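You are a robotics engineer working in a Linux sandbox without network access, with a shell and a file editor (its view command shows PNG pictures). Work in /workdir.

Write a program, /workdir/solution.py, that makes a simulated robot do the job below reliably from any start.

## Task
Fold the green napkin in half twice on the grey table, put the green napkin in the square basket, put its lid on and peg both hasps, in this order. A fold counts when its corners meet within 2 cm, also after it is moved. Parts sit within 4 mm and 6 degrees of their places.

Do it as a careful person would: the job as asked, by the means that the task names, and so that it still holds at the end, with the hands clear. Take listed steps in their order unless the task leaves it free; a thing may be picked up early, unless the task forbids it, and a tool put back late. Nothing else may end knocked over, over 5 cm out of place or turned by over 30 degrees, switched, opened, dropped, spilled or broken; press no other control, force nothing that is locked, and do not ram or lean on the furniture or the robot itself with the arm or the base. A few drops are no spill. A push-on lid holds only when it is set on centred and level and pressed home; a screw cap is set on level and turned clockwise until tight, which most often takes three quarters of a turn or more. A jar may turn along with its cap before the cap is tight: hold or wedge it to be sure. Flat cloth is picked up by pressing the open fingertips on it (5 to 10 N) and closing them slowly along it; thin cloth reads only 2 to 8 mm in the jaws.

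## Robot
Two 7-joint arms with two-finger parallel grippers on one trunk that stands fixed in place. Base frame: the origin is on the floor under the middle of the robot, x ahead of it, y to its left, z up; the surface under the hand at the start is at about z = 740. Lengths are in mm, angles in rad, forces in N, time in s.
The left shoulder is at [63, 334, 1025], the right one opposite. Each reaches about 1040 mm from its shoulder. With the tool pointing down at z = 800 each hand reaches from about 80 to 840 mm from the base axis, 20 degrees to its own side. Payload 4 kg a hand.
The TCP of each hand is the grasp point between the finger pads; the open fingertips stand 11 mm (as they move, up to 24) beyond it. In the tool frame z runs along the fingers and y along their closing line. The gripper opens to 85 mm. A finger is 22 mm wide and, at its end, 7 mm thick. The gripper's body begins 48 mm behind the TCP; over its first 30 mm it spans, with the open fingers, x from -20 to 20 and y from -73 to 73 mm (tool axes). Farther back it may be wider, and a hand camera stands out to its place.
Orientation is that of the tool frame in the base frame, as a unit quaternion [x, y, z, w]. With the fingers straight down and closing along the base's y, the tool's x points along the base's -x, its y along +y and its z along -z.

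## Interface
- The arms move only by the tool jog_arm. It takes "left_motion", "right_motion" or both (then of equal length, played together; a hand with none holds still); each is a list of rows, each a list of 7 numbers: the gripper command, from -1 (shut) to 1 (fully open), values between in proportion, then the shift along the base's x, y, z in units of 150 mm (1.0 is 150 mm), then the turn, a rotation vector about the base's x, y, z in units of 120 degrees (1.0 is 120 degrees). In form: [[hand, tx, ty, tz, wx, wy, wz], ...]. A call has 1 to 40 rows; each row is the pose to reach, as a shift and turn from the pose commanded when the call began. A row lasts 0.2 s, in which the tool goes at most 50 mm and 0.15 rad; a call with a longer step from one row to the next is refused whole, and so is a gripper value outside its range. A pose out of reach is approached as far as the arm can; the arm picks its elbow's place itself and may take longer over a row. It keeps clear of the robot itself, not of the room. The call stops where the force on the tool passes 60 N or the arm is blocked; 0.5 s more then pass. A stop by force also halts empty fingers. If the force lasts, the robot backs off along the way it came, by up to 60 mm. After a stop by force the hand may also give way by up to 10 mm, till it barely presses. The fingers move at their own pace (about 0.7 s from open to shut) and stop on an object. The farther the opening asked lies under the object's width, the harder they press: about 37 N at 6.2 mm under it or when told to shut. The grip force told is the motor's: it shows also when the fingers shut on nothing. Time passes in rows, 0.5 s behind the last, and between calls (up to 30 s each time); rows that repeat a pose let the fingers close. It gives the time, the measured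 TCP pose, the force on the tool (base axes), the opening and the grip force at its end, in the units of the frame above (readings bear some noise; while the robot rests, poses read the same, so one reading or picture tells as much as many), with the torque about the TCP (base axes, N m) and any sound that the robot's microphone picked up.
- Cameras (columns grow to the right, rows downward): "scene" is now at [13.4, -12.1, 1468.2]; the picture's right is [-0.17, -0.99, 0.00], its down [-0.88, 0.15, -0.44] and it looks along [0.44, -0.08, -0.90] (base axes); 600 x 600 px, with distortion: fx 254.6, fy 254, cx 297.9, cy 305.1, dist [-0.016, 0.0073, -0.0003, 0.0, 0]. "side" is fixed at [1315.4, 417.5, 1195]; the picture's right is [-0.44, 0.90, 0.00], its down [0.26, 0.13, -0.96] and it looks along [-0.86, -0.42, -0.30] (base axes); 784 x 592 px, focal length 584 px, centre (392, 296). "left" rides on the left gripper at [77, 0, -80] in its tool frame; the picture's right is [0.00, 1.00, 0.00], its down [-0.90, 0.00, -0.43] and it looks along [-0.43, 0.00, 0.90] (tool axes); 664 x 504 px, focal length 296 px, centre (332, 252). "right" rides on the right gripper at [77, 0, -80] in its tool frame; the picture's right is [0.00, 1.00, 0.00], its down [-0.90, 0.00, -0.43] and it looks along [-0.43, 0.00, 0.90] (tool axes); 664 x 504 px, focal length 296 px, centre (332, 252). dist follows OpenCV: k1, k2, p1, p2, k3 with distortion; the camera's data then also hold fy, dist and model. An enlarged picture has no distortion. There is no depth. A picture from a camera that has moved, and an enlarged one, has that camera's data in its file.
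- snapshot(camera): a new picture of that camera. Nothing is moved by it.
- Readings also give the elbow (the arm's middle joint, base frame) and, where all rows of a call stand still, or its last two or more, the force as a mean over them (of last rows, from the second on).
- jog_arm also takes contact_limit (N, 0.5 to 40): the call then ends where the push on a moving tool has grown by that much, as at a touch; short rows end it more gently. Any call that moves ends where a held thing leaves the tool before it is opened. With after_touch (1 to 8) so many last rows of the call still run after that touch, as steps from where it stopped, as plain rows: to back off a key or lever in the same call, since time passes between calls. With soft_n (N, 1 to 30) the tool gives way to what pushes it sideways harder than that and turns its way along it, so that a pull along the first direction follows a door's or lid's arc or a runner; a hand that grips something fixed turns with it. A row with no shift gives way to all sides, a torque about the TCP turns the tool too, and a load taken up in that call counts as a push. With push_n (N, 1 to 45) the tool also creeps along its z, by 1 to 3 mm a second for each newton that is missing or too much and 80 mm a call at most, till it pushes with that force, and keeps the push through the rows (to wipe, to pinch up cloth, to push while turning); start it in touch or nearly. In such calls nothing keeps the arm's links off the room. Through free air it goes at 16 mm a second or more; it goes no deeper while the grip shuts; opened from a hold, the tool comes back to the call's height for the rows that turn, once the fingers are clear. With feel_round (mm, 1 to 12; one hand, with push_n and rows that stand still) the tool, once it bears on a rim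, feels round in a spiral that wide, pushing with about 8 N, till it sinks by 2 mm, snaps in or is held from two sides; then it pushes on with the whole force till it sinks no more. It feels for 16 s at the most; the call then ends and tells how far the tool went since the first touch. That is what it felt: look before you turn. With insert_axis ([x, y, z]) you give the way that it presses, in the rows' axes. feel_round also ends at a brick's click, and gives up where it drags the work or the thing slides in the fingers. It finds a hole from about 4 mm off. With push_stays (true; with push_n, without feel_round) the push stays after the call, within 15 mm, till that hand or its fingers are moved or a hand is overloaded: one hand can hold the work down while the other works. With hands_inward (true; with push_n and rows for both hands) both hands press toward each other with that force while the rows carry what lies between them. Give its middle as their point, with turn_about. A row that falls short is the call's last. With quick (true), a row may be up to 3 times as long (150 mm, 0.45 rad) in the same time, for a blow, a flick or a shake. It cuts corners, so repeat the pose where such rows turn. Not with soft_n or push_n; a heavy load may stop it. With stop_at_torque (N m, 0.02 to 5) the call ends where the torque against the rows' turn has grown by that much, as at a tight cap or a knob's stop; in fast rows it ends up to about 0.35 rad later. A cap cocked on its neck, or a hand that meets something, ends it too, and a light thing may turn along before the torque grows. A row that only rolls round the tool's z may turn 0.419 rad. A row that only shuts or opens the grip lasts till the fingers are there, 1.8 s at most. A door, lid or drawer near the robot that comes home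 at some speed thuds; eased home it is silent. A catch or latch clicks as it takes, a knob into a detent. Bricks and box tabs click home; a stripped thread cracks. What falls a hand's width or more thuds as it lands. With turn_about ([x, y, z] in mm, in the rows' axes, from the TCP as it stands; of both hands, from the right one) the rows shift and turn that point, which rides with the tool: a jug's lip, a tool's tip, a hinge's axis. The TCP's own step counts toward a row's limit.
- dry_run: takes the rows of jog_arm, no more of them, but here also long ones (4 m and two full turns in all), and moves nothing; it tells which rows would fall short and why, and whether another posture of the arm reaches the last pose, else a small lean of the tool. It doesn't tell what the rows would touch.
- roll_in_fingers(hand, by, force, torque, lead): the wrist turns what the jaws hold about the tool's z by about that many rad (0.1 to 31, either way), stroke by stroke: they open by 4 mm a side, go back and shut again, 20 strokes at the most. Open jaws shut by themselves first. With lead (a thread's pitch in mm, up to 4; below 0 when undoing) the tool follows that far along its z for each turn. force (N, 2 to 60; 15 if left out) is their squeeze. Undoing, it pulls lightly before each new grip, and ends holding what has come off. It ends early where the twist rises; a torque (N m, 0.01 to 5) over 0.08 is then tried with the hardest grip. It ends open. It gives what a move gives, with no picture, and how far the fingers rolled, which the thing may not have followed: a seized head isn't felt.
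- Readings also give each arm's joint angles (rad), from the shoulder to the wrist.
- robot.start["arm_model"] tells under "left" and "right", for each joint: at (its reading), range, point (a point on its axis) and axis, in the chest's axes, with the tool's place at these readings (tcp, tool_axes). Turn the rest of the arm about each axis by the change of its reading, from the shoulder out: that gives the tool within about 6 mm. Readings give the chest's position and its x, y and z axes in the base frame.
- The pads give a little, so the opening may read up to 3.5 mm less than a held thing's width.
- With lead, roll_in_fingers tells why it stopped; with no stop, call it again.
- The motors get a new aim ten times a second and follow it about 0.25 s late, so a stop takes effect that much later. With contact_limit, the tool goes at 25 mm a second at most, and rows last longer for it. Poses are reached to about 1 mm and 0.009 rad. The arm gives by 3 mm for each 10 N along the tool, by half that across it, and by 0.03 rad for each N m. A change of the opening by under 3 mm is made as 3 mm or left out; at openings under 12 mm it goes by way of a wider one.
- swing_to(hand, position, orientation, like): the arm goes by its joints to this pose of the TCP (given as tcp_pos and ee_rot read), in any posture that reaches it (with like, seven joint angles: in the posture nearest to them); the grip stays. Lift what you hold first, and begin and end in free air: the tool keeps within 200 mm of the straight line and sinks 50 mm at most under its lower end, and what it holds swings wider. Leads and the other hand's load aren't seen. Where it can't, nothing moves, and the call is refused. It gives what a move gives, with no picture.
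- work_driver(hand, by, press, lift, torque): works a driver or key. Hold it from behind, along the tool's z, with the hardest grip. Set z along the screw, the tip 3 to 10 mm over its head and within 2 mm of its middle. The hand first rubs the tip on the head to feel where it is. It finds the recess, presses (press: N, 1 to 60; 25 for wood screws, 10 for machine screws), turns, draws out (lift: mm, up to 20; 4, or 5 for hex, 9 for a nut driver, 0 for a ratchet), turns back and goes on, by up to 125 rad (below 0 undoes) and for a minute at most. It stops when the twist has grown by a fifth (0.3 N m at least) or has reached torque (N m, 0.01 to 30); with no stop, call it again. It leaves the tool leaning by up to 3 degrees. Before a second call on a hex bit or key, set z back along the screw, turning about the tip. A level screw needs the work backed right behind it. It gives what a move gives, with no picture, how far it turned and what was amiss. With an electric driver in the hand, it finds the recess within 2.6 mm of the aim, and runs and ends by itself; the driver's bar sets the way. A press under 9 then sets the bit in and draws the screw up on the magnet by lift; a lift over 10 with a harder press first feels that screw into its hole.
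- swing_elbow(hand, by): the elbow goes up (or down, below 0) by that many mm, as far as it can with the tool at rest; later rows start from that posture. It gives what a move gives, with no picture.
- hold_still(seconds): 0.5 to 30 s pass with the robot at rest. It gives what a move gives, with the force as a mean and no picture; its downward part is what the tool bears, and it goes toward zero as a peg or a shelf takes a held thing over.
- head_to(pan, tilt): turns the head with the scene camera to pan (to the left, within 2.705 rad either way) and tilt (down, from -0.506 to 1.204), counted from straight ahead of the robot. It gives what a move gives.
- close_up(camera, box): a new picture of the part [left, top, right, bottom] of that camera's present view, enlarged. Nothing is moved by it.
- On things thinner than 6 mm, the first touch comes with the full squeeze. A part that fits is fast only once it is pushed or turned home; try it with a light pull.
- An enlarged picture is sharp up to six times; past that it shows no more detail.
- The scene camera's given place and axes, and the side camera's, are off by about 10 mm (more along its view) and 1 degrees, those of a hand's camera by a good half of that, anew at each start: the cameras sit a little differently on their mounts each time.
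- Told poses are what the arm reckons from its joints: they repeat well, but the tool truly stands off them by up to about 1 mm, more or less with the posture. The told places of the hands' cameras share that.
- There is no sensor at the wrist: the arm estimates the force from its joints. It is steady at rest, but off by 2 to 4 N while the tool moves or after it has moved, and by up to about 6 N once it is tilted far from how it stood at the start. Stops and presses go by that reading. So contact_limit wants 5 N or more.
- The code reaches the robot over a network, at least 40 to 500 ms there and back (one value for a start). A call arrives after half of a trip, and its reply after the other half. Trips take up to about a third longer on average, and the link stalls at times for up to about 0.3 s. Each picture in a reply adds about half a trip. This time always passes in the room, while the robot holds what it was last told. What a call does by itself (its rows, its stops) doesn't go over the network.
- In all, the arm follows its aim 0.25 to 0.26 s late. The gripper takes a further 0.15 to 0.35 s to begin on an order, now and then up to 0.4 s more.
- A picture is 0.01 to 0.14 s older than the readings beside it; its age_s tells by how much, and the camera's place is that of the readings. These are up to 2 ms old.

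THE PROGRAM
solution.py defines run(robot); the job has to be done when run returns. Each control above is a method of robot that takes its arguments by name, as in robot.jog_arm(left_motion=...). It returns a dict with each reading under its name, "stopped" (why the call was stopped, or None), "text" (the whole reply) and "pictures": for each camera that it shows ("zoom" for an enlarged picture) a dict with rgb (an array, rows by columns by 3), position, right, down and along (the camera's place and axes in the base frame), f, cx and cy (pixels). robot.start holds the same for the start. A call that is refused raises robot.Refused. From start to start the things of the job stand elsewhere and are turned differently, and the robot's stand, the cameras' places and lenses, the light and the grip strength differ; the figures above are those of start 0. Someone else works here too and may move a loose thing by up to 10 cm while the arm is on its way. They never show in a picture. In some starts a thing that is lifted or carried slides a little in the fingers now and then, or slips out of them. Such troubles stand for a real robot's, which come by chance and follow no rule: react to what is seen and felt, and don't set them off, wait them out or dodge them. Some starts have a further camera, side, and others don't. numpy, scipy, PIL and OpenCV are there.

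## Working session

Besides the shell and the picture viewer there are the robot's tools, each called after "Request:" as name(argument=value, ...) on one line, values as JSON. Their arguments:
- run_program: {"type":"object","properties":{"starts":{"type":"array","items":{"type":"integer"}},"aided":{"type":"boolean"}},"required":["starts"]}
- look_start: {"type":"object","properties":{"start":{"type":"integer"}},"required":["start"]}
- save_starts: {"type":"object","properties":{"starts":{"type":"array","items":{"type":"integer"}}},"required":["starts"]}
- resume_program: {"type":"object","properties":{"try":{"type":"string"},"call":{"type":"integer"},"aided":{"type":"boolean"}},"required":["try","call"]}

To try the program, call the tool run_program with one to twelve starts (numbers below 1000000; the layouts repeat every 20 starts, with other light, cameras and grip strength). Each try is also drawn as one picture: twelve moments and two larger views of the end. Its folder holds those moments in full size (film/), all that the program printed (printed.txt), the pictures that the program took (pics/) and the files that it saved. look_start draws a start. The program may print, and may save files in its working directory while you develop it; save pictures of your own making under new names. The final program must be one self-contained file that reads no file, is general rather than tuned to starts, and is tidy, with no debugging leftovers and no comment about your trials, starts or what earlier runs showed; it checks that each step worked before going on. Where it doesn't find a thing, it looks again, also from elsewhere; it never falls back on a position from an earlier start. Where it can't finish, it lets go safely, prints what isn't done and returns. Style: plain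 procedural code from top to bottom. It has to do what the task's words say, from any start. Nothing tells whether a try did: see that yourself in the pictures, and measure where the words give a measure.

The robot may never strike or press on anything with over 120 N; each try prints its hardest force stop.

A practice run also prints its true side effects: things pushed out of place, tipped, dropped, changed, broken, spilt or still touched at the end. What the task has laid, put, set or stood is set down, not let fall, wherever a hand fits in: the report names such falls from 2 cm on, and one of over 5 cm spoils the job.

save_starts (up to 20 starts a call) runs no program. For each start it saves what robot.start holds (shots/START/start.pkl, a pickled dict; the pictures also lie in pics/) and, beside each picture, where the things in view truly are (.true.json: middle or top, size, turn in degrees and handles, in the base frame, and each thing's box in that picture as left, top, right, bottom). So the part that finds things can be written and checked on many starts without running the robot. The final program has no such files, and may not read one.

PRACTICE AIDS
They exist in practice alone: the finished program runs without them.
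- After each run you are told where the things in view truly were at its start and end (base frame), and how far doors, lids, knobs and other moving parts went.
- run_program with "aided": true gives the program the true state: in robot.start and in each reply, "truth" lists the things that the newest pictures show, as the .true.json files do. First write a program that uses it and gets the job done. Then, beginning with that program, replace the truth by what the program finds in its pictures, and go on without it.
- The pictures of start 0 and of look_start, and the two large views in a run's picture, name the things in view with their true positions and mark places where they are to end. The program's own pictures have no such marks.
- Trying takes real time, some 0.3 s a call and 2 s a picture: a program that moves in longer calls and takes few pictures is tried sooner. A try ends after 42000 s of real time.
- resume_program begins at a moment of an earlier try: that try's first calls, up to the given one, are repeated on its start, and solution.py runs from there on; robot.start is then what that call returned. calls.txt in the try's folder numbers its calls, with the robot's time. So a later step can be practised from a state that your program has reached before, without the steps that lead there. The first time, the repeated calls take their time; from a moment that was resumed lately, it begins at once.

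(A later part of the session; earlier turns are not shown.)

```bash
cd /workdir && cat prog/e_fold.py prog/f_shut.py
```

```text
# ---------------------------------------------------------------- folding the napkin and stowing it

def in_basket(u, v):
    """The place u ahead of the basket's middle and v to its left, along its walls."""
    centre, yaw = scene["basket"]
    return centre + (u, v) @ axes_of(nearest(yaw, 0, np.pi / 2))


def fold_across(robot, middles):
    """Lifts the napkin by the middles of its side edges and lays it down doubled, the fold nearest. Gives the hold."""
    across = unit(heading(middles[3] - middles[1]))
    hold = two_hands(middles[3] - 19 * across, middles[1] + 19 * across)
    if not pinch(robot, hold, 52):
        return None
    end = np.array([np.clip(in_basket(0, 345)[0] - 45, 430, 540), scene["lane"]])
    carry(robot, [poses_of(hold, 770), poses_of(hold, 840)])
    bring(robot, hold, 840, end + (290, 0), np.pi / 2, 930)
    hold["span"] += 2
    path = ((285, 914, 0), (180, 890, 0.1), (85, 825, 0.35), (0, 753, FOLD_LEAN))
    carry(robot, [poses_of(hold, z, (-lean, 0), middle=end + (x, 0)) for x, z, lean in path], speed=200)
    hold["middle"] = end
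    if not holds_cloth(hold):
        let_go(robot, hold)
        return None
    return hold


def roll(robot, pivot, radius, stretch):
    """The right hand carries its end of the fold round the fold's middle: from the right, low over the cloth, to the left."""
    poses, tilt = [], 0.25
    for angle in np.linspace(0, np.pi - 0.055, 25)[1:]:
        ray = np.array([np.sin(angle) * np.cos(tilt), -np.cos(angle), np.sin(angle) * np.sin(tilt)])
        down = np.array([np.tan(FOLD_LEAN), 0, -1])
        down -= (down @ ray) * ray
        down /= length(down)
        poses.append(pose("right", at(pivot, 786) + (radius + stretch * angle / np.pi) * ray + 33 * down, Rotation.from_matrix(np.c_[ray, np.cross(down, ray), down])))
    move(robot, cloth=True, speed=200, right=poses)


def fold_twice(robot, corners, middles, pattern, slack):
    """Makes both folds, the second only if the corners meet after the first. Gives how many were made."""
    set_order(corners)  #D
    middles = middles - FOLD_SHIFT * unit(lie_of(corners))
    hold = fold_across(robot, middles)
    if hold is None:
        return 0
    pivot = hold["middle"] - (20, 0)
    expected = hold["middle"] + (155 + FOLD_SHIFT, (corners[0] - middles[[1, 3]].mean(0)) @ unit(heading(middles[3] - middles[1])))
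    set_free(robot, "left")
    move(robot, left=[pose("left", at(pivot + (130, 330), 940), tool(0, (0, 0.45))) + (85,)])
    pic = photo(robot, "left")
    top, contrast = on_pattern(pic, expected, 0, CORNERS[0] * NAPKIN / 2, pattern, TABLE_Z + 4)
    rims = patches(cloth_in(pic, expected, 120, TABLE_Z + 3), expected)
    beyond = rims[0].max(0) - top if rims else np.full(2, np.inf)
    log('FOLD1 top', J(top), 'off', J(top - expected), 'beyond', J(beyond), 'contrast %.2f' % contrast, truth('napkin'))  #D
    if contrast < 0.06 or length(top - expected) > 13 + slack or not -5 < beyond.min() <= beyond.max() < 14 + slack:
        set_free(robot, "right")
        return 1
    roll(robot, pivot, hold["span"] / 2, 2 if pattern[0] > 0 else 6.5)
    set_free(robot, "right")
    move(robot, right=[pose("right", at(tip_of("right") - (0, 70, 0), 900), facing("right"))])
    return 2


def corners_meet(pic, rim, ahead, pattern, level, limit):
    """Whether the outline is that of the folded packet, with no layer standing out far beyond the top one's corner."""
    outline = corners_of(rim, ahead)
    lie = lie_of(outline)
    top, contrast = on_pattern(pic, outline[0] - 8 * unit(lie + np.pi / 4), lie + np.pi, CORNERS[2] * NAPKIN / 2, pattern, level + 7)
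    share, near = area(rim) / (NAPKIN / 2) ** 2, rim[length(rim - top) < 50]
    log('PACKET share %.2f contrast %.2f' % (share, contrast), 'top', J(top), 'lie %.2f' % lie, 'tip %.0f' % inside(rim, top), 'beyond', J(((near - top) @ axes_of(lie).T).max(0)) if len(near) else None, meet(lie))  #D
    if not 0.8 < share < 1.25 or contrast < 0.06 or inside(rim, top) < -0.65 * limit:
        return False
    return length(((near - top) @ axes_of(lie).T).max(0)) < limit


def square_up(robot, outline, ahead):
    """Presses lightly on the packet in the basket, and so slides it to the middle and turns its far edge toward ahead."""
    centre, goal, turn = outline.mean(0), in_basket(0, 0), nearest(ahead - lie_of(outline), 0, 2 * np.pi)
    hold = one_hand("right", centre, (bearing("right", centre) + bearing("right", goal) - turn) / 2)
    top = TABLE_Z + 12 - shortening(85)
    if not carry(robot, [poses_of(hold, top + z, width=85) for z in (90, 30, 0)]):
        shares = np.linspace(0, 1, int(max(abs(turn) / 0.1, length(goal - centre) / 15)) + 2)
        poses = [poses_of(hold, top, middle=centre + s * (goal - centre), line=hold["line"] + s * turn)["right"] for s in np.r_[[0] * 5, shares, 1]]
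        play(robot, {"right": [(pos - poses[0][0] + where("right"), rot, 85) for pos, rot, _ in poses]}, cloth=True, push_n=7.5)
    rep('SLID', ['right'])  #D
    stroke(robot, hold, [(z * UP, 85) for z in (20, 45, 90)])


def scoop(robot, rim, outline, depth):
    """Takes all four layers at the packet's closed corner: one finger pins them while the other raises the corner against it."""
    inward = unit(heading(outline[0] - outline[2]))
    pinned = outline[2] + (((rim - outline[2]) @ inward).min() + depth) * inward
    hold = one_hand("right", pinned, heading(inward) - np.pi / 2)

    def at_opening(width):
        return poses_of(hold, TABLE_Z - shortening(width), middle=pinned - width / 2 * inward)["right"][:2]

    wide = depth + 12
    first, rot = at_opening(wide)
    if not move(robot, right=[(first + z * UP, rot, wide) for z in (80, 40, 4)]):
        widths = np.r_[[wide] * 4, np.arange(wide, 7, -4), 4, 0, 0, 0]
        rows = [(at_opening(max(width, 4))[0] - first + where("right"), rot, order) for width, order in zip(widths, np.r_[widths[1:], 0])]
        play(robot, {"right": rows}, cloth=True, push_n=8)
        if gap("right") > 9:
            note(robot.hold_still(seconds=1))
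    rep('SCOOP %d' % depth, ['right'])  #D
    hold["middle"] = tip_of("right")[:2]
    if 2.2 < gap("right") < 15:
        return hold
    let_go(robot, hold)
    return None


def haul(robot, hold):
    """Draws the packet corner first over the middle of the basket's left wall, and lays that corner down by the right wall.

    It goes slowly while the loose corners slide off the rim, lest they swing under.
    """
    trail = 110
    first, last = unit(hold["line"] - np.pi / 2), in_basket(0, 0) - in_basket(0, 1)
    start, gate = hold["middle"] - trail * first, in_basket(0, 235 + trail)
    knots = np.array([start, start + first * length(gate - start) / 4, gate - last * length(gate - start) / 4, gate])
    steps, tail = [poses_of(hold, 765)], start
    for s in np.linspace(0, 1, 21)[1:]:
        tail = np.array([(1 - s) ** 3, 3 * s * (1 - s) ** 2, 3 * s * s * (1 - s), s ** 3]) @ knots
        way = heading(np.array([(1 - s) ** 2, 2 * s * (1 - s), s * s]) @ np.diff(knots, axis=0))
        steps.append(poses_of(hold, 765 + 10 * s ** 4, middle=tail + trail * unit(way), line=way + np.pi / 2))
    for v, z, lean in ((190, 812, 0), (140, 822, 0), (80, 822, 0), (20, 815, 0), (-35, 805, 0), (-70, 790, 0.15), (-86, 768, 0.3)):
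        way = unit(heading(in_basket(0, v) - tail))
        tail = in_basket(0, v) - trail * way
        steps.append(poses_of(hold, z, -lean * way, middle=in_basket(0, v), line=heading(way) + np.pi / 2))
    if not carry(robot, steps[:-3], speed=150) and not carry(robot, steps[-3:-1], speed=30):
        carry(robot, steps[-1:], contact_limit=8)
    rep('HAULED', ['right'])  #D
    stroke(robot, hold, [(at(way * w / 2, 0), w) for w in (14, 20, 20, 20)] + [(at(way * 10, z), 20) for z in (25, 50, 80, 120)])


def look_into_basket(robot):
    """A picture from above, and the outline of the cloth that lies in the basket or over its wall (else None)."""
    pic = locate(robot, "right", "basket", RIM_Z, 2) or photo(robot, "right")
    centre = scene["basket"][0]
    rims = patches(cloth_in(pic, centre, 200, TABLE_Z + 10), centre)
    return pic, rims[0] if rims and area(rims[0]) > 0.05 * NAPKIN ** 2 and inside(rims[0], centre) > -75 else None


def lies_well(robot, pattern, slack):
    """Turns the packet square in the basket and tells if it then lies inside with its corners together."""
    for turn, least in ((np.pi / 4, np.inf), (0, 12), (0, 6), (0, 2)):
        pic, rim = look_into_basket(robot)
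        if rim is None:
            return False
        ahead = heading(in_basket(1, 0) - in_basket(0, 0))
        outline = corners_of(rim, ahead + turn)
        room = min(inside(outlines(scene["basket"])[0], point) for point in rim[::5])
        log('INSIDE room %.0f lie %.2f' % (room, lie_of(outline) - ahead), J(outline.mean(0) - in_basket(0, 0)), meet(lie_of(outline)))  #D
        if room > least:
            return corners_meet(pic, rim, ahead, pattern, TABLE_Z + 5, 16 + slack)
        if length(outline.mean(0) - in_basket(0, 0)) > 45:
            return False
        square_up(robot, outline, ahead)
    return False


def fetch_out(robot):
    """Takes the napkin, if it is in the basket, by its top layer and draws it out on the table."""
    step_aside(robot, "left")
    for inset in (38, 53, 68, 30):
        rim = look_into_basket(robot)[1]
        if rim is None:
            return
        spots = [in_basket(u, v) for u in range(-45, 46, 9) for v in range(-45, 46, 9)]
        spot = max(spots, key=lambda spot: min(inside(rim, spot), inset) + 0.1 * spot.sum())
        hold = one_hand("right", spot, nearest(scene["basket"][1], 0, np.pi / 2))
        if pinch(robot, hold, 50, TABLE_Z + 7):
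            hold["middle"] = spot + (-40, 60)
            carry(robot, [poses_of(hold, 900, middle=spot), poses_of(hold, 1120)])
            draw_out(robot, hold, -1, 1120)
            return
    raise Failed("the napkin lies badly in the basket and could not be taken out")


def stow_packet(robot, pattern, slack):
    """Puts the packet in the basket and tells if it lies there with its corners together. If not, it is pulled open on the table."""
    for depth in 30, 35, 26, 42, None:
        locate_basket(robot)
        rim, views = survey(robot, 85)
        outline = corners_of(rim)
        if not (depth and inside(outlines(scene["basket"])[0], outline[2]) < -80 and corners_meet(views["left"], rim, 0, pattern, TABLE_Z, 13 + slack)):
            break
        move(robot, left=[pose("left", at((540, scene["lane"] + 300), 1000), tool(0, (0, 0.5)))])
        hold = scoop(robot, rim, outline, depth)
        if not hold:
            continue
        haul(robot, hold)
        if lies_well(robot, pattern, slack):
            return True
        fetch_out(robot)
        clear_lane(robot)
        return False
    plan = tip_hold(rim, unit(np.pi / 4), (45, 85))
    if plan:
        spread(robot, *plan)
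    return False


def stow_napkin(robot):
    """Folds the napkin and puts it in the basket; begins again wherever its corners do not meet."""
    find_edge(robot)
    liking = None
    for attempt in range(7):
        corners, middles, pattern = flatten(robot, liking)
        folds = fold_twice(robot, corners, middles, pattern, attempt)
        if folds == 2 and stow_packet(robot, pattern, attempt):
            return
        liking = toward((1, 0), 200 if folds == 1 else 0)
    raise Failed("the napkin's corners would not stay together")


# ---------------------------------------------------------------- the lid and the pegs

def put_lid_on(robot):
    """The left hand brings the lid to where the right one reaches it, and that sets it on the basket."""
    for attempt in range(5):
        clear = np.vstack(outlines(scene["basket"]))[:, 1].max() + 175
        middle = np.array([max(scene["near"] + 170, 450), max(np.clip(scene["lane"] + 20, -50, 185), clear)])
        hand = "left" if scene["lid"][0][1] > middle[1] + 40 else "right"
        step_aside(robot, "right" if hand == "left" else "left")
        shift_lid(robot, hand, middle, scene["basket"][1], lambda lid: length(lid[0] - middle) < 40)
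        step_aside(robot, "left")
        stand_ready(robot, "right")
        locate_basket(robot)
        centre, yaw = scene["basket"]
        if not locate(robot, "right", "lid", LID_Z, 3):
            continue
        down = carry_lid(robot, "right", centre + min(attempt, 2) * unit(dice.uniform(-np.pi, np.pi)), yaw, SHUT_Z)
        if down and locate(robot, "right", "lid", SHUT_Z, 2):
            if length(scene["lid"][0] - centre) < 8 and abs(nearest(scene["lid"][1] - yaw, 0, np.pi)) < 0.05:
                return
    raise Failed("the lid would not sit on the basket")


def hand_room(point, rot):
    """How far the hand stays from the shut basket and its hasps when it grips a peg at point."""
    sections = ((5, 0, 34), (-35, 14, 57), (-65, 20, 73), (-95, 37, 63))
    parts = point + rot.apply([(105, 0, -85)] + [(x, y, z) for z, thick, wide in sections for x in (-thick, thick) for y in np.linspace(-wide, wide, 9)])
    centre, yaw = scene["lid"]
    out = np.abs((parts[:, :2] - centre) @ axes_of(yaw).T)
    beside = np.minimum((out - BASKET / 2).max(1), (out - (HASP + 17, 22)).max(1))
    return np.maximum(beside, 5 * (parts[:, 2] - SHUT_Z)).min()


def best_turn(point, lean, yaws):
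    """Of these yaws the orientation, leaning toward its camera, with which the right hand best reaches a peg at point, and its cost."""
    options = [(None, np.inf)]
    for yaw in yaws:
        rot, twist = tool(yaw, lean * unit(yaw)), abs(nearest(yaw - bearing("right", point), 0, 2 * np.pi))
        if twist < 2.5 and all(reaches("right", point + z * UP - 15 * rot.apply(UP), rot) for z in (0, 50)):
            room = hand_room(point, rot)
            options.append((rot, twist - min(room, 25) / 10 + 10 * max(7 - room, 0)))
    return min(options, key=lambda option: option[1])


def peg_plan(head, shank, hole, spare, whim):
    """Where and how to take a peg, and where and how to put it. shank is the way a lying peg points, else None.

    It goes upright into the hole, unless it lies so that the hand has no room for that. Then it is taken
    from above, by its ends if need be, and laid down across the arm's way at spare. whim varies the choice.
    """
    around, seat = np.arange(-np.pi, np.pi, 0.15), at(hole, SHUT_Z + 9)
    if shank is None:
        ways = [(10 * abs(lean), head, best_turn(head, lean, around), seat, best_turn(seat, lean, around)) for lean in np.linspace(-0.45, 0.45, 7)]
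    else:
        ways = [(10 * abs(lean + 0.85), head, best_turn(head, lean, [shank]), seat, best_turn(seat, lean + 1.38, around)) for lean in (-0.95, -0.85, -0.7)]
        bed = at(spare, TABLE_Z + 11.5)
        for skew, lean in itertools.product(np.linspace(-np.pi / 2, np.pi / 2, 21), (-0.4, -0.2, 0, 0.2, 0.4)):
            middle, both = head + at(12 * abs(np.sin(skew)) * unit(shank), 0), skew + np.array([0, np.pi])
            ways.append((10 + 4 * abs(np.sin(2 * skew)) + 2 * abs(skew) + 5 * abs(lean), middle, best_turn(middle, lean, shank + both),
                         bed, best_turn(bed, lean, bearing("right", bed) - np.pi / 2 + both)))
    _, point, (take, cost), goal, (put, more) = min(ways, key=lambda way: way[0] + way[2][1] + way[4][1] + dice.uniform(0, whim))
    log('PLAN', J(point), J(goal), 'cost %.1f %.1f %.1f' % (_, cost, more))  #D
    if cost + more > 200:
        raise Failed("a peg or its hasp is out of reach")
    return point, take, goal, put


def take_peg(robot, point, rot, lying, widest):
    """Grips a peg at point. Gives the TCP's place from there in the tool's axes, or None."""
    aim = point + rot.apply([4, 0, -17] if lying else [0, 0, -15])
    move(robot, right=[pose("right", at(point, 865), rot) + (50,), (at(aim, max(aim[2] + 30, SHUT_Z + 40)), rot)])
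    stopped = move(robot, contact_limit=7, right=[(aim,)])
    if not stopped or length(where("right") - aim) < 5:
        offset = rot.inv().apply(where("right") - point)
        move(robot, right=[(None, None, 0)])
        rep('peg', ['right'])  #D
        if 19 < gap("right") < widest:
            return offset
    move(robot, right=[(None, None, 50), (at(where("right"), SHUT_Z + 70),)])
    return None


def carry_peg(robot, goal, rot, offset):
    """Carries the held peg clear of the lid and its knob, and lowers it to goal. Tells if it got there."""
    aim = goal + rot.apply(offset)
    move(robot, right=[(at(where("right"), SHUT_Z + 88),), (at(aim, SHUT_Z + 88), rot), (aim + 33 * UP,)])
    see(robot, 'overhole', 'right')  #D
    return gap("right") > 15 and set_down(robot, "right", aim[:2], aim[2] + 4)


def look_at_peg(robot, spot):
    """The head of the peg near spot, a standing one if there are two, and the way it points if it lies; or None."""
    level = SHUT_Z if inside(outlines(scene["lid"])[0], spot) > 0 else TABLE_Z
    for _ in range(3):
        pic = look_down(robot, "right", spot, level + 190, bearing("right", spot))
        seen = loose_in(pic, spot, 110, level + 25)
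        if not seen:
            return None
        spot, shank = min(seen, key=lambda peg: length(peg[0] - spot) + 100 * (length(peg[1]) > 23))
        if length(spot - pic["position"][:2]) < 25:
            break
    height = level + (11.5 if length(shank) > 23 else 32)
    log('PEG', J(spot, 1), 'shank', J(shank), 'cam', J(pic['position']), truth('peg'))  #D
    return at(on_plane(pic, project(pic, at(spot, level + 25)[None]), height)[0], height), heading(shank) if length(shank) > 23 else None


def peg_hasp(robot, hole, head, shank, whim):
    """Takes the peg and puts it in the hole; if it doesn't go in, it is set back on the table. Tells if it could be taken."""
    spare = np.array([max(scene["near"] + 150, 440), scene["basket"][0][1] + 290])
    spare = V.get('spare', spare)  #D
    point, take, goal, put = peg_plan(head, shank, hole, spare, whim)
    upright = goal[2] > RIM_Z
    offset = take_peg(robot, point, take, shank is not None, 26 if upright else 45)
    if offset is None:
        return False
    if V.get('drop') and shank is None: return drop_peg(robot, offset)  #D
    if not carry_peg(robot, goal, put, offset) and gap("right") > 15 and upright:
        carry_peg(robot, at(spare, TABLE_Z + 32), put, offset)
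    move(robot, right=[(None, None, gap("right") + 17), (where("right") - 40 * facing("right").apply(UP) + 30 * UP,)])
    return True


def is_pegged(pic, hole):
    return any(length(head - hole) < 6 for head, _ in pegs_in(pic, hole, 60, SHUT_Z + 12))


def peg_hasps(robot):
    misses = 0
    for tries_left in range(14, -1, -1):
        stand_ready(robot, "right")
        pic = locate(robot, "right", "lid", SHUT_Z)
        if pic is None:
            raise Failed("the lid no longer sits on the basket")
        scene["basket"] = scene["lid"]
        empty = [hole for hole in holes() if not is_pegged(pic, hole) and not is_pegged(look_down(robot, "right", hole, 1020), hole)]
        log('EMPTY', J(empty, 1), truth('peg'))  #D
        if not empty:
            return
        if not tries_left:
            raise Failed("a peg would not go into its hasp")
        peg = look_at_peg(robot, max(loose_pegs(robot, 1), key=lambda head: head[1]))
        if peg:
            hole = min(empty, key=lambda hole: length(hole - SHOULDER["right"][:2]))
            misses = 0 if peg_hasp(robot, hole, *peg, 40 * (misses > 1)) else misses + 1


def withdraw(robot):
    """Sets down whatever is held, opens the hands and lifts them clear."""
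    for hand in HANDS:
        if grip[hand] < 5:
            move(robot, cloth=True, contact_limit=6, **{hand: [(at(where(hand), TABLE_Z + TIP + 2),)]})
            move(robot, **{hand: [(None, None, 45)]})
        move(robot, **{hand: [pose(hand, at(tip_of(hand), max(tip_of(hand)[2], 1000)), facing(hand)) + (max(grip[hand], 45),)]})


def run(robot):
    note(robot.start)
    begin(robot)  #D
    steps = [("folding the napkin and putting it in the basket", stow_napkin), ("putting the lid on", put_lid_on), ("pegging the hasps", peg_hasps)]
    try:
        for hand in HANDS:
            stand_ready(robot, hand)
        calibrate(robot)
        clear_lane(robot)
        if V.get('nocloth'): steps.pop(0)  #D
        if V.get("nolid"): del steps[1:]  #D
        while steps:
            steps[0][1](robot)
            log('DONE', steps[0][0], 't=%.0f' % now['t'])  #D
            steps.pop(0)
    except (Failed, robot.Refused) as reason:
        print(f"Stopped: {reason}. Not done: {', '.join(name for name, _ in steps)}.")
        log('FAILED', reason)  #D
    withdraw(robot)
```

```bash
cd /workdir && cat prog/dbg.py prog/v_b.py tools/build.sh tools/dry.py tools/pat.py tools/lg.sh
```

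```text
import time, pickle
LOG = open('log.txt', 'w'); T0 = time.time(); NPIC = [0]; TAG = ['']; V = {}
def log(*a): print('%4.0f' % now['t'], *a, file=LOG, flush=True)
def J(a, n=0): return str((np.round(np.array(a, float), n) if n else np.round(np.array(a, float)).astype(int)).tolist()).replace(' ', '')
def truth(name):
    T = [t for t in now.get('truth', []) if t['name'] in ('green ' + name, 'plaited ' + name, 'basket ' + name)]
    return 'T ' + ' '.join(J(t['own_corners']) + ' top%d' % (t['top_z'] - 740) if name == 'napkin' else J(t['centre']) + ' %d/%d' % (nearest(t['yaw'] + 90, 0, 180), t['tilt']) for t in T)
def meet(lie=0):
    T = [t for t in now.get('truth', []) if t['name'] == 'green napkin']
    if not T: return ''
    c = np.array(T[0]['own_corners'], float); d = length(c[:, None] - c).max(); d2 = length(c[:, None, :2] - c[:, :2]).max()
    if 'order' in V: c = c[V['order']]
    return 'MEET %.0f/%.0f D%s CBA ' % (d, d2, J(c[0])) + ' '.join(J([*(axes_of(lie) @ (p - c[0])[:2]), p[2] - c[0][2]]) for p in c[1:])
def set_order(corners):
    T = [t for t in now.get('truth', []) if t['name'] == 'green napkin']
    if T: V['order'] = [int(length(np.array(T[0]['own_corners'])[:, :2] - corners[i]).argmin()) for i in (3, 0, 1, 2)]
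def rep(tag, hands=HANDS):
    log(tag, 'wall=%.0f' % (time.time() - T0), ' | '.join('%s %s F%s w%.1f g%.0f q7 %.1f' % (h[0], J(where(h), 1), J(now[h + '_contact_force']), gap(h), now[h + '_grasp_force'], now[h + '_joint angles'][6]) for h in hands))
def keep(pic, hand):
    NPIC[0] += 1; name = 'p%02d_%s_%s' % (NPIC[0], hand, TAG[0] or __import__('sys')._getframe(2).f_code.co_name); TAG[0] = ''
    cv2.imwrite(name + '.jpg', pic['rgb'][..., ::-1], [1, 95])
    pickle.dump((dict(corrected({k: v for k, v in pic.items() if k != 'rgb'}, camera[hand]['error']), white=camera[hand]['white']), dict(now), dict(scene)), open(name + '.pkl', 'wb'))
def see(robot, tag, hand='right'):
    if 'truth' not in robot.start: return
    TAG[0] = tag; photo(robot, hand); log('##', tag, 'p%d' % NPIC[0], '%.1f/%.1f' % (gap('left'), gap('right')), truth('peg' if 'hole' in tag else 'napkin'))
def short(state, stopped, options):
    for h in state:
        e = length(where(h) - state[h][0]), (facing(h) * state[h][1].inv()).magnitude()
        if not stopped and (e[0] > 9 or e[1] > 0.05) and 'push_n' not in options: log('SHORT', h, np.round(e, 2), J(state[h][0]), now[h + '_joint angles'], __import__('sys')._getframe(2).f_code.co_name)
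LAYOUTS = {0: [413, -354, 1079, 376, 18, 1059, 13, -12, 1468], 1: [478, -259, 996, 441, 132, 1071, 14, -8, 1472], 2: [470, -561, 1019, 376, 0, 1042, 3, -18, 1466], 3: [498, -382, 1021, 535, 97, 1003, 27, -9, 1486], 4: [519, -430, 1044, 454, 75, 1024, 10, -3, 1469], 5: [508, -530, 1034, 376, 10, 992, 28, -19, 1490], 6: [480, -518, 1078, 374, 41, 1059, 18, -14, 1477], 7: [492, -569, 1017, 376, -10, 1035, 20, -22, 1481], 8: [461, -473, 1084, 375, 21, 1009, 18, -15, 1477], 9: [420, -345, 1087, 541, 48, 1092, 22, -10, 1481], 10: [500, -373, 1010, 455, 67, 1073, 9, -16, 1470], 11: [472, -270, 1027, 520, 159, 1024, 10, -10, 1470], 12: [496, -223, 1001, 525, 142, 1033, 24, -6, 1482], 13: [472, -344, 1054, 375, 28, 1035, 15, -9, 1474], 14: [469, -370, 1079, 376, 27, 1017, 9, -13, 1470], 15: [434, -327, 1078, 376, 18, 1005, 16, -11, 1475], 16: [490, -236, 993, 502, 209, 1035, 10, -1, 1468], 17: [462, -286, 1014, 436, 146, 1094, 6, -4, 1466], 18: [486, -243, 1025, 436, 145, 1094, 15, -3, 1474], 19: [407, -477, 1099, 543, -27, 1060, 26, -7, 1486], 20: [474, -410, 1015, 458, 44, 1000, 13, -16, 1473], 24: [464, -284, 1082, 457, 56, 1012, 26, -5, 1485], 26: [483, -404, 1053, 375, -28, 1098, 9, -12, 1470], 28: [463, -423, 1014, 454, 76, 1031, 11, -14, 1471], 29: [466, -281, 1046, 450, 97, 1098, 20, -11, 1478], 30: [481, -356, 1016, 536, 86, 1002, 20, -16, 1478], 32: [526, -263, 992, 437, 143, 1077, 18, -3, 1476], 33: [432, -329, 1053, 374, 42, 1045, 21, -11, 1480], 44: [532, -348, 991, 452, 84, 1062, 22, -6, 1480], 46: [416, -352, 1078, 457, 49, 1002, 12, -16, 1473], 49: [430, -332, 1078, 454, 72, 1047, 18, -8, 1477], 53: [467, -277, 1016, 374, 41, 1016, 35, -10, 1498], 64: [517, -355, 1005, 528, 128, 1005, 26, -6, 1485], 66: [469, -428, 993, 376, 5, 1012, 16, -17, 1476], 69: [472, -413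, 1056, 531, 116, 993, 25, -7, 1483], 84: [437, -324, 1082, 539, 74, 1090, 21, -5, 1479], 86: [451, -435, 1067, 542, 40, 1096, 20, -17, 1480], 89: [465, -281, 1070, 374, 35, 1033, 25, -9, 1484]}
def begin(robot):
    v = np.array(list(robot.start['right_tcp_pos']) + list(robot.start['left_tcp_pos']) + list(robot.start['pictures']['scene']['position']))
    k = min(LAYOUTS, key=lambda k: np.abs(v - LAYOUTS[k]).sum())
    V.update(variant(k)); log('layout', k, V)
def drop_peg(robot, offset):
    V['drop'] -= 1; rng = V['rng']
    a = nearest(scene['basket'][1], 0, np.pi / 2); hasp_near = abs(np.cos(scene['basket'][1] - a)) > .5
    other = [np.array(t['centre'][:2]) for t in now['truth'] if 'peg' in t['name'] and length(np.array(t['centre'][:2]) - where('right')[:2]) > 20]
    while True:
        d, v, psi = rng.uniform(24, 70), rng.uniform(-150, 150), rng.uniform(-1.75, 1.75)
        P = in_basket(-118 - d, v)
        if not (hasp_near and abs(v) < 100 and d < 60) and all(length(P - o) > 75 for o in other): break
    rot = pose('right', at(P, 770), tool(a))[1]
    carry_peg(robot, at(P, 772), rot, offset)
    b = P - 32 * unit(psi + a)
    move(robot, right=[(None, None, 45), (where('right') + 40 * UP,), pose('right', at(b, 800), rot) + (0,), (None,), (None,), (None,)])
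    move(robot, contact_limit=8, speed=120, right=[pose('right', at(b, 769), rot), pose('right', at(P - 3 * unit(psi + a), 769), rot)])
    move(robot, right=[(where('right') + 70 * UP,), (None, None, 45)])
    log('DROPPED', J(P), 'd %.0f v %.0f psi %.1f' % (d, v, psi))
    return True


def variant(k):
    return dict(limit=520)
#!/bin/bash
# build.sh variant-file : development build
cd /workdir/prog; cat a_base.py b_see.py c_things.py d_cloth.py e_fold.py f_shut.py dbg.py $1 > ../solution.py; python -m py_compile ../solution.py
"""Dry run with stubbed perception: finds plain errors and poses out of reach."""
import sys,os,json,traceback; sys.path.insert(0,'/workdir/tools')
import numpy as np, fake
os.makedirs('/tmp/dry',exist_ok=True); os.chdir('/tmp/dry')
src=open('/workdir/solution.py').read()
for k in (map(int,sys.argv[1:]) if len(sys.argv)>1 else range(20)):
    G={}; exec(compile(src,'solution.py','exec'),G); g=type('o',(),G)
    T=json.load(open(f'/workdir/shots/{k}/pics/000_scene.true.json'))['things']
    th=lambda n:[t for t in T if t['name']==n]
    W=dict(lid=(np.array(th('plaited lid')[0]['centre'][:2]),np.radians(th('plaited lid')[0]['yaw']+90)),basket=(np.array(th('plaited basket')[0]['centre'][:2]),np.radians(th('plaited basket')[0]['yaw']+90)),pegs=[np.array(t['centre'][:2]) for t in th('basket peg')],stage='flat')
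    r=fake.Fake(k); r.start.pop('truth',None)
    def photo(robot,hand):
        rot=G['facing'](hand); return dict(rgb=np.zeros((504,664,3),np.uint8),position=G['where'](hand)+rot.apply([77,0,-80]),right=rot.apply([0,1,0]),down=rot.apply([-.9,0,-.43]),along=rot.apply([-.43,0,.9]),f=296,cx=332,cy=252,white=np.ones(3))
    G['photo']=photo
    def find_plaited(robot,hand,top):
        G['look_down'](robot,hand,np.array([540,G['SIDE'][hand]*260]),1090); return W['lid' if hand=='left' else 'basket'][0]
    G['find_plaited']=find_plaited; G['mount_error']=lambda *a:np.zeros(6)
    G['plaited_in']=lambda pic,guess,top:((lambda t:(t[0],G['nearest'](t[1],0,np.pi)))(W['basket' if top==800 else 'lid']),238,1)
    G['knob_in']=lambda pic,guess,z:W['lid'][0]
    G['pegs_in']=lambda pic,c,half,z:[(p,np.array([5,0])) for p in W['pegs'] if np.abs(p-c).max()<half]
    cl=G['carry_lid']
    def carry_lid(robot,hand,xy,yaw,top):
        W['g']=25; W['z']=781; W['z2']=top+29; d=cl(robot,hand,xy,yaw,top); W['lid']=G['scene']['lid']; W['g']=3.2; W['z']=None; return d
    G['carry_lid']=carry_lid
    tp=G['take_peg']
    def take_peg(robot,head,rot,lying,widest):
        W['g']=22; W['z']=None; W['i']=np.argmin([np.linalg.norm(p-head[:2]) for p in W['pegs']]); return tp(robot,head,rot,lying,widest)
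    G['take_peg']=take_peg
    cp=G['carry_peg']
    def carry_peg(robot,goal,rot,offset): W['pegs'][W['i']]=goal[:2]; return cp(robot,goal,rot,offset)
    G['carry_peg']=carry_peg
    ja=r.jog_arm
    def jog(**kw):
        o=ja(**kw)
        for h in ('left','right'):
            r.st[h+'_gripper_width']=max(r.st[h+'_gripper_width'],W.get('g',3.2))
            if 'contact_limit' in kw and W.get('z') and h+'_motion' in kw:
                r.st[h+'_tcp_pos'][2]=W['z'] if kw[h+'_motion'][0][0]>-.9 else W['z2']
        return r.out()
    r.jog_arm=jog
    sq=lambda c,yaw,s:np.concatenate([np.linspace(a,b,200) for a,b in zip(G['rectangle'](c,yaw,s,s),np.roll(G['rectangle'](c,yaw,s,s),1,0))])
    N=[0]
    def survey(robot,aside=0.):
        c=np.array([480,G['scene']['lane']+aside]); G['move'](robot,**{h:[G['pose'](h,G['at'](c+(0,G['SIDE'][h]*130),1026),G['tool'](G['SIDE'][h]*np.pi/2))+(50,)] for h in G['HANDS']})
        v={h:photo(robot,h) for h in G['HANDS']}; N[0]+=1; lane=G['scene']['lane']
        if aside: return sq(*W["pk"],178),v
        if N[0]<3: return sq(np.array([480,lane]),0.3*N[0],300),v
        return sq(np.array([480,lane]),0.02,352),v
    G['survey']=survey; G['find_edge']=lambda r:G['scene'].update(near=th('grey table')[0].get('centre',th('grey table')[0].get('top'))[0]-340)
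    G['on_pattern']=lambda pic,guess,*a:(np.array(guess,float),0.1)
    fa=G['fold_across']
    def fold_across(robot,m,k):
        h=fa(robot,m,k); W['pk']=(np.array([h['middle'][0]+70,G['scene']['lane']+88]),0); return h
    G['fold_across']=fold_across
    sl=G['square_up']
    def slide(robot,outline,ahead): sl(robot,outline,ahead); W['pk']=(G['in_basket'](0,0),ahead)
    G['square_up']=slide
    hl=G['haul']
    def haul(robot,hold): hl(robot,hold); W['pk']=(G['scene']['basket'][0],G['nearest'](G['scene']['basket'][1],0,np.pi/2)+np.pi/4)
    G['haul']=haul
    def cloth_in(pic,c,half,z):
        m=np.zeros((2*half+1,)*2,bool)
        if half==120: m[:124,:124]=1
        else: m=G['paint'](m.shape,[G['rectangle'](half,W['pk'][1],176,176)])
        return m
    G['cloth_in']=cloth_in
    rp=G['read_pattern']; E=[0]
    def read_pattern(v,c):
        a,b,p=rp(v,c); E[0]+=1
        if E[0]<=6: i=E[0]%4; a=a.copy(); a[i]+=10*G['CORNERS'][i]
        return a,b,p
    G['read_pattern']=read_pattern
    bg=G['begin']
    def begin(robot): bg(robot); G['V'].update(limit=9999,nolid=0,**eval(os.environ.get('V','{}')))
    G['begin']=begin
    try: G['run'](r)
    except Exception: traceback.print_exc()
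    G['LOG'].close(); L=open('log.txt').read()
    seen=set(); bad=[b for b in r.bad if (b[0],b[1]) not in seen and not seen.add((b[0],b[1]))]
    print(k,'t=%.0f'%r.st['t'],'done',L.count('DONE'),'lane %.0f'%G['scene']['lane'],bad)
import re,glob,sys
rows=[]
for run in sys.argv[1:]:
  for d in sorted(glob.glob(f'/workdir/runs/{run}_*')):
    cur=None
    for l in open(d+'/log.txt'):
        if ' FLAT ' in l: flat=l
        elif 'FOLD1' in l:
            p=eval(flat.split()[-1]); cur=[d.split('/')[-1].replace('_start',':'),p,int(re.search(r'skew (-?\d+)',flat)[1]),[]]; rows.append(cur)
        elif 'PACKET' in l and cur and 'MEET' in l:
            cur[3].append('%s%s %s'%(re.search(r'MEET (\d+)',l)[1],'' if float(re.search(r'share ([\d.]+)',l)[1])>.9 else '!',l.split('CBA ')[1].strip().replace(' ','')))
        elif 'SCOOP' in l and cur: cur[3].append('S%s:%s'%(l.split()[2],re.search(r'w([\d.]+ g\d+)',l)[1]))
for r in sorted(rows,key=lambda r:(r[1][0]*r[1][1],r[1][0])): print(r[0],r[1],'sk',r[2],' | '.join(r[3]))
#!/bin/bash
# lg.sh run pattern starts... : compact log lines
r=$1; p=$2; shift 2
for s in "$@"; do echo "== $s"; grep -E "$p" runs/${r}_start$s/log.txt | sed -E 's/,74[012]\]/]/g; s/stopped stopped in row [0-9]+ /STOP /; s/; the commanded.*//; s/wall=[0-9]+ //' | cut -c1-${W:-175}; done
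```

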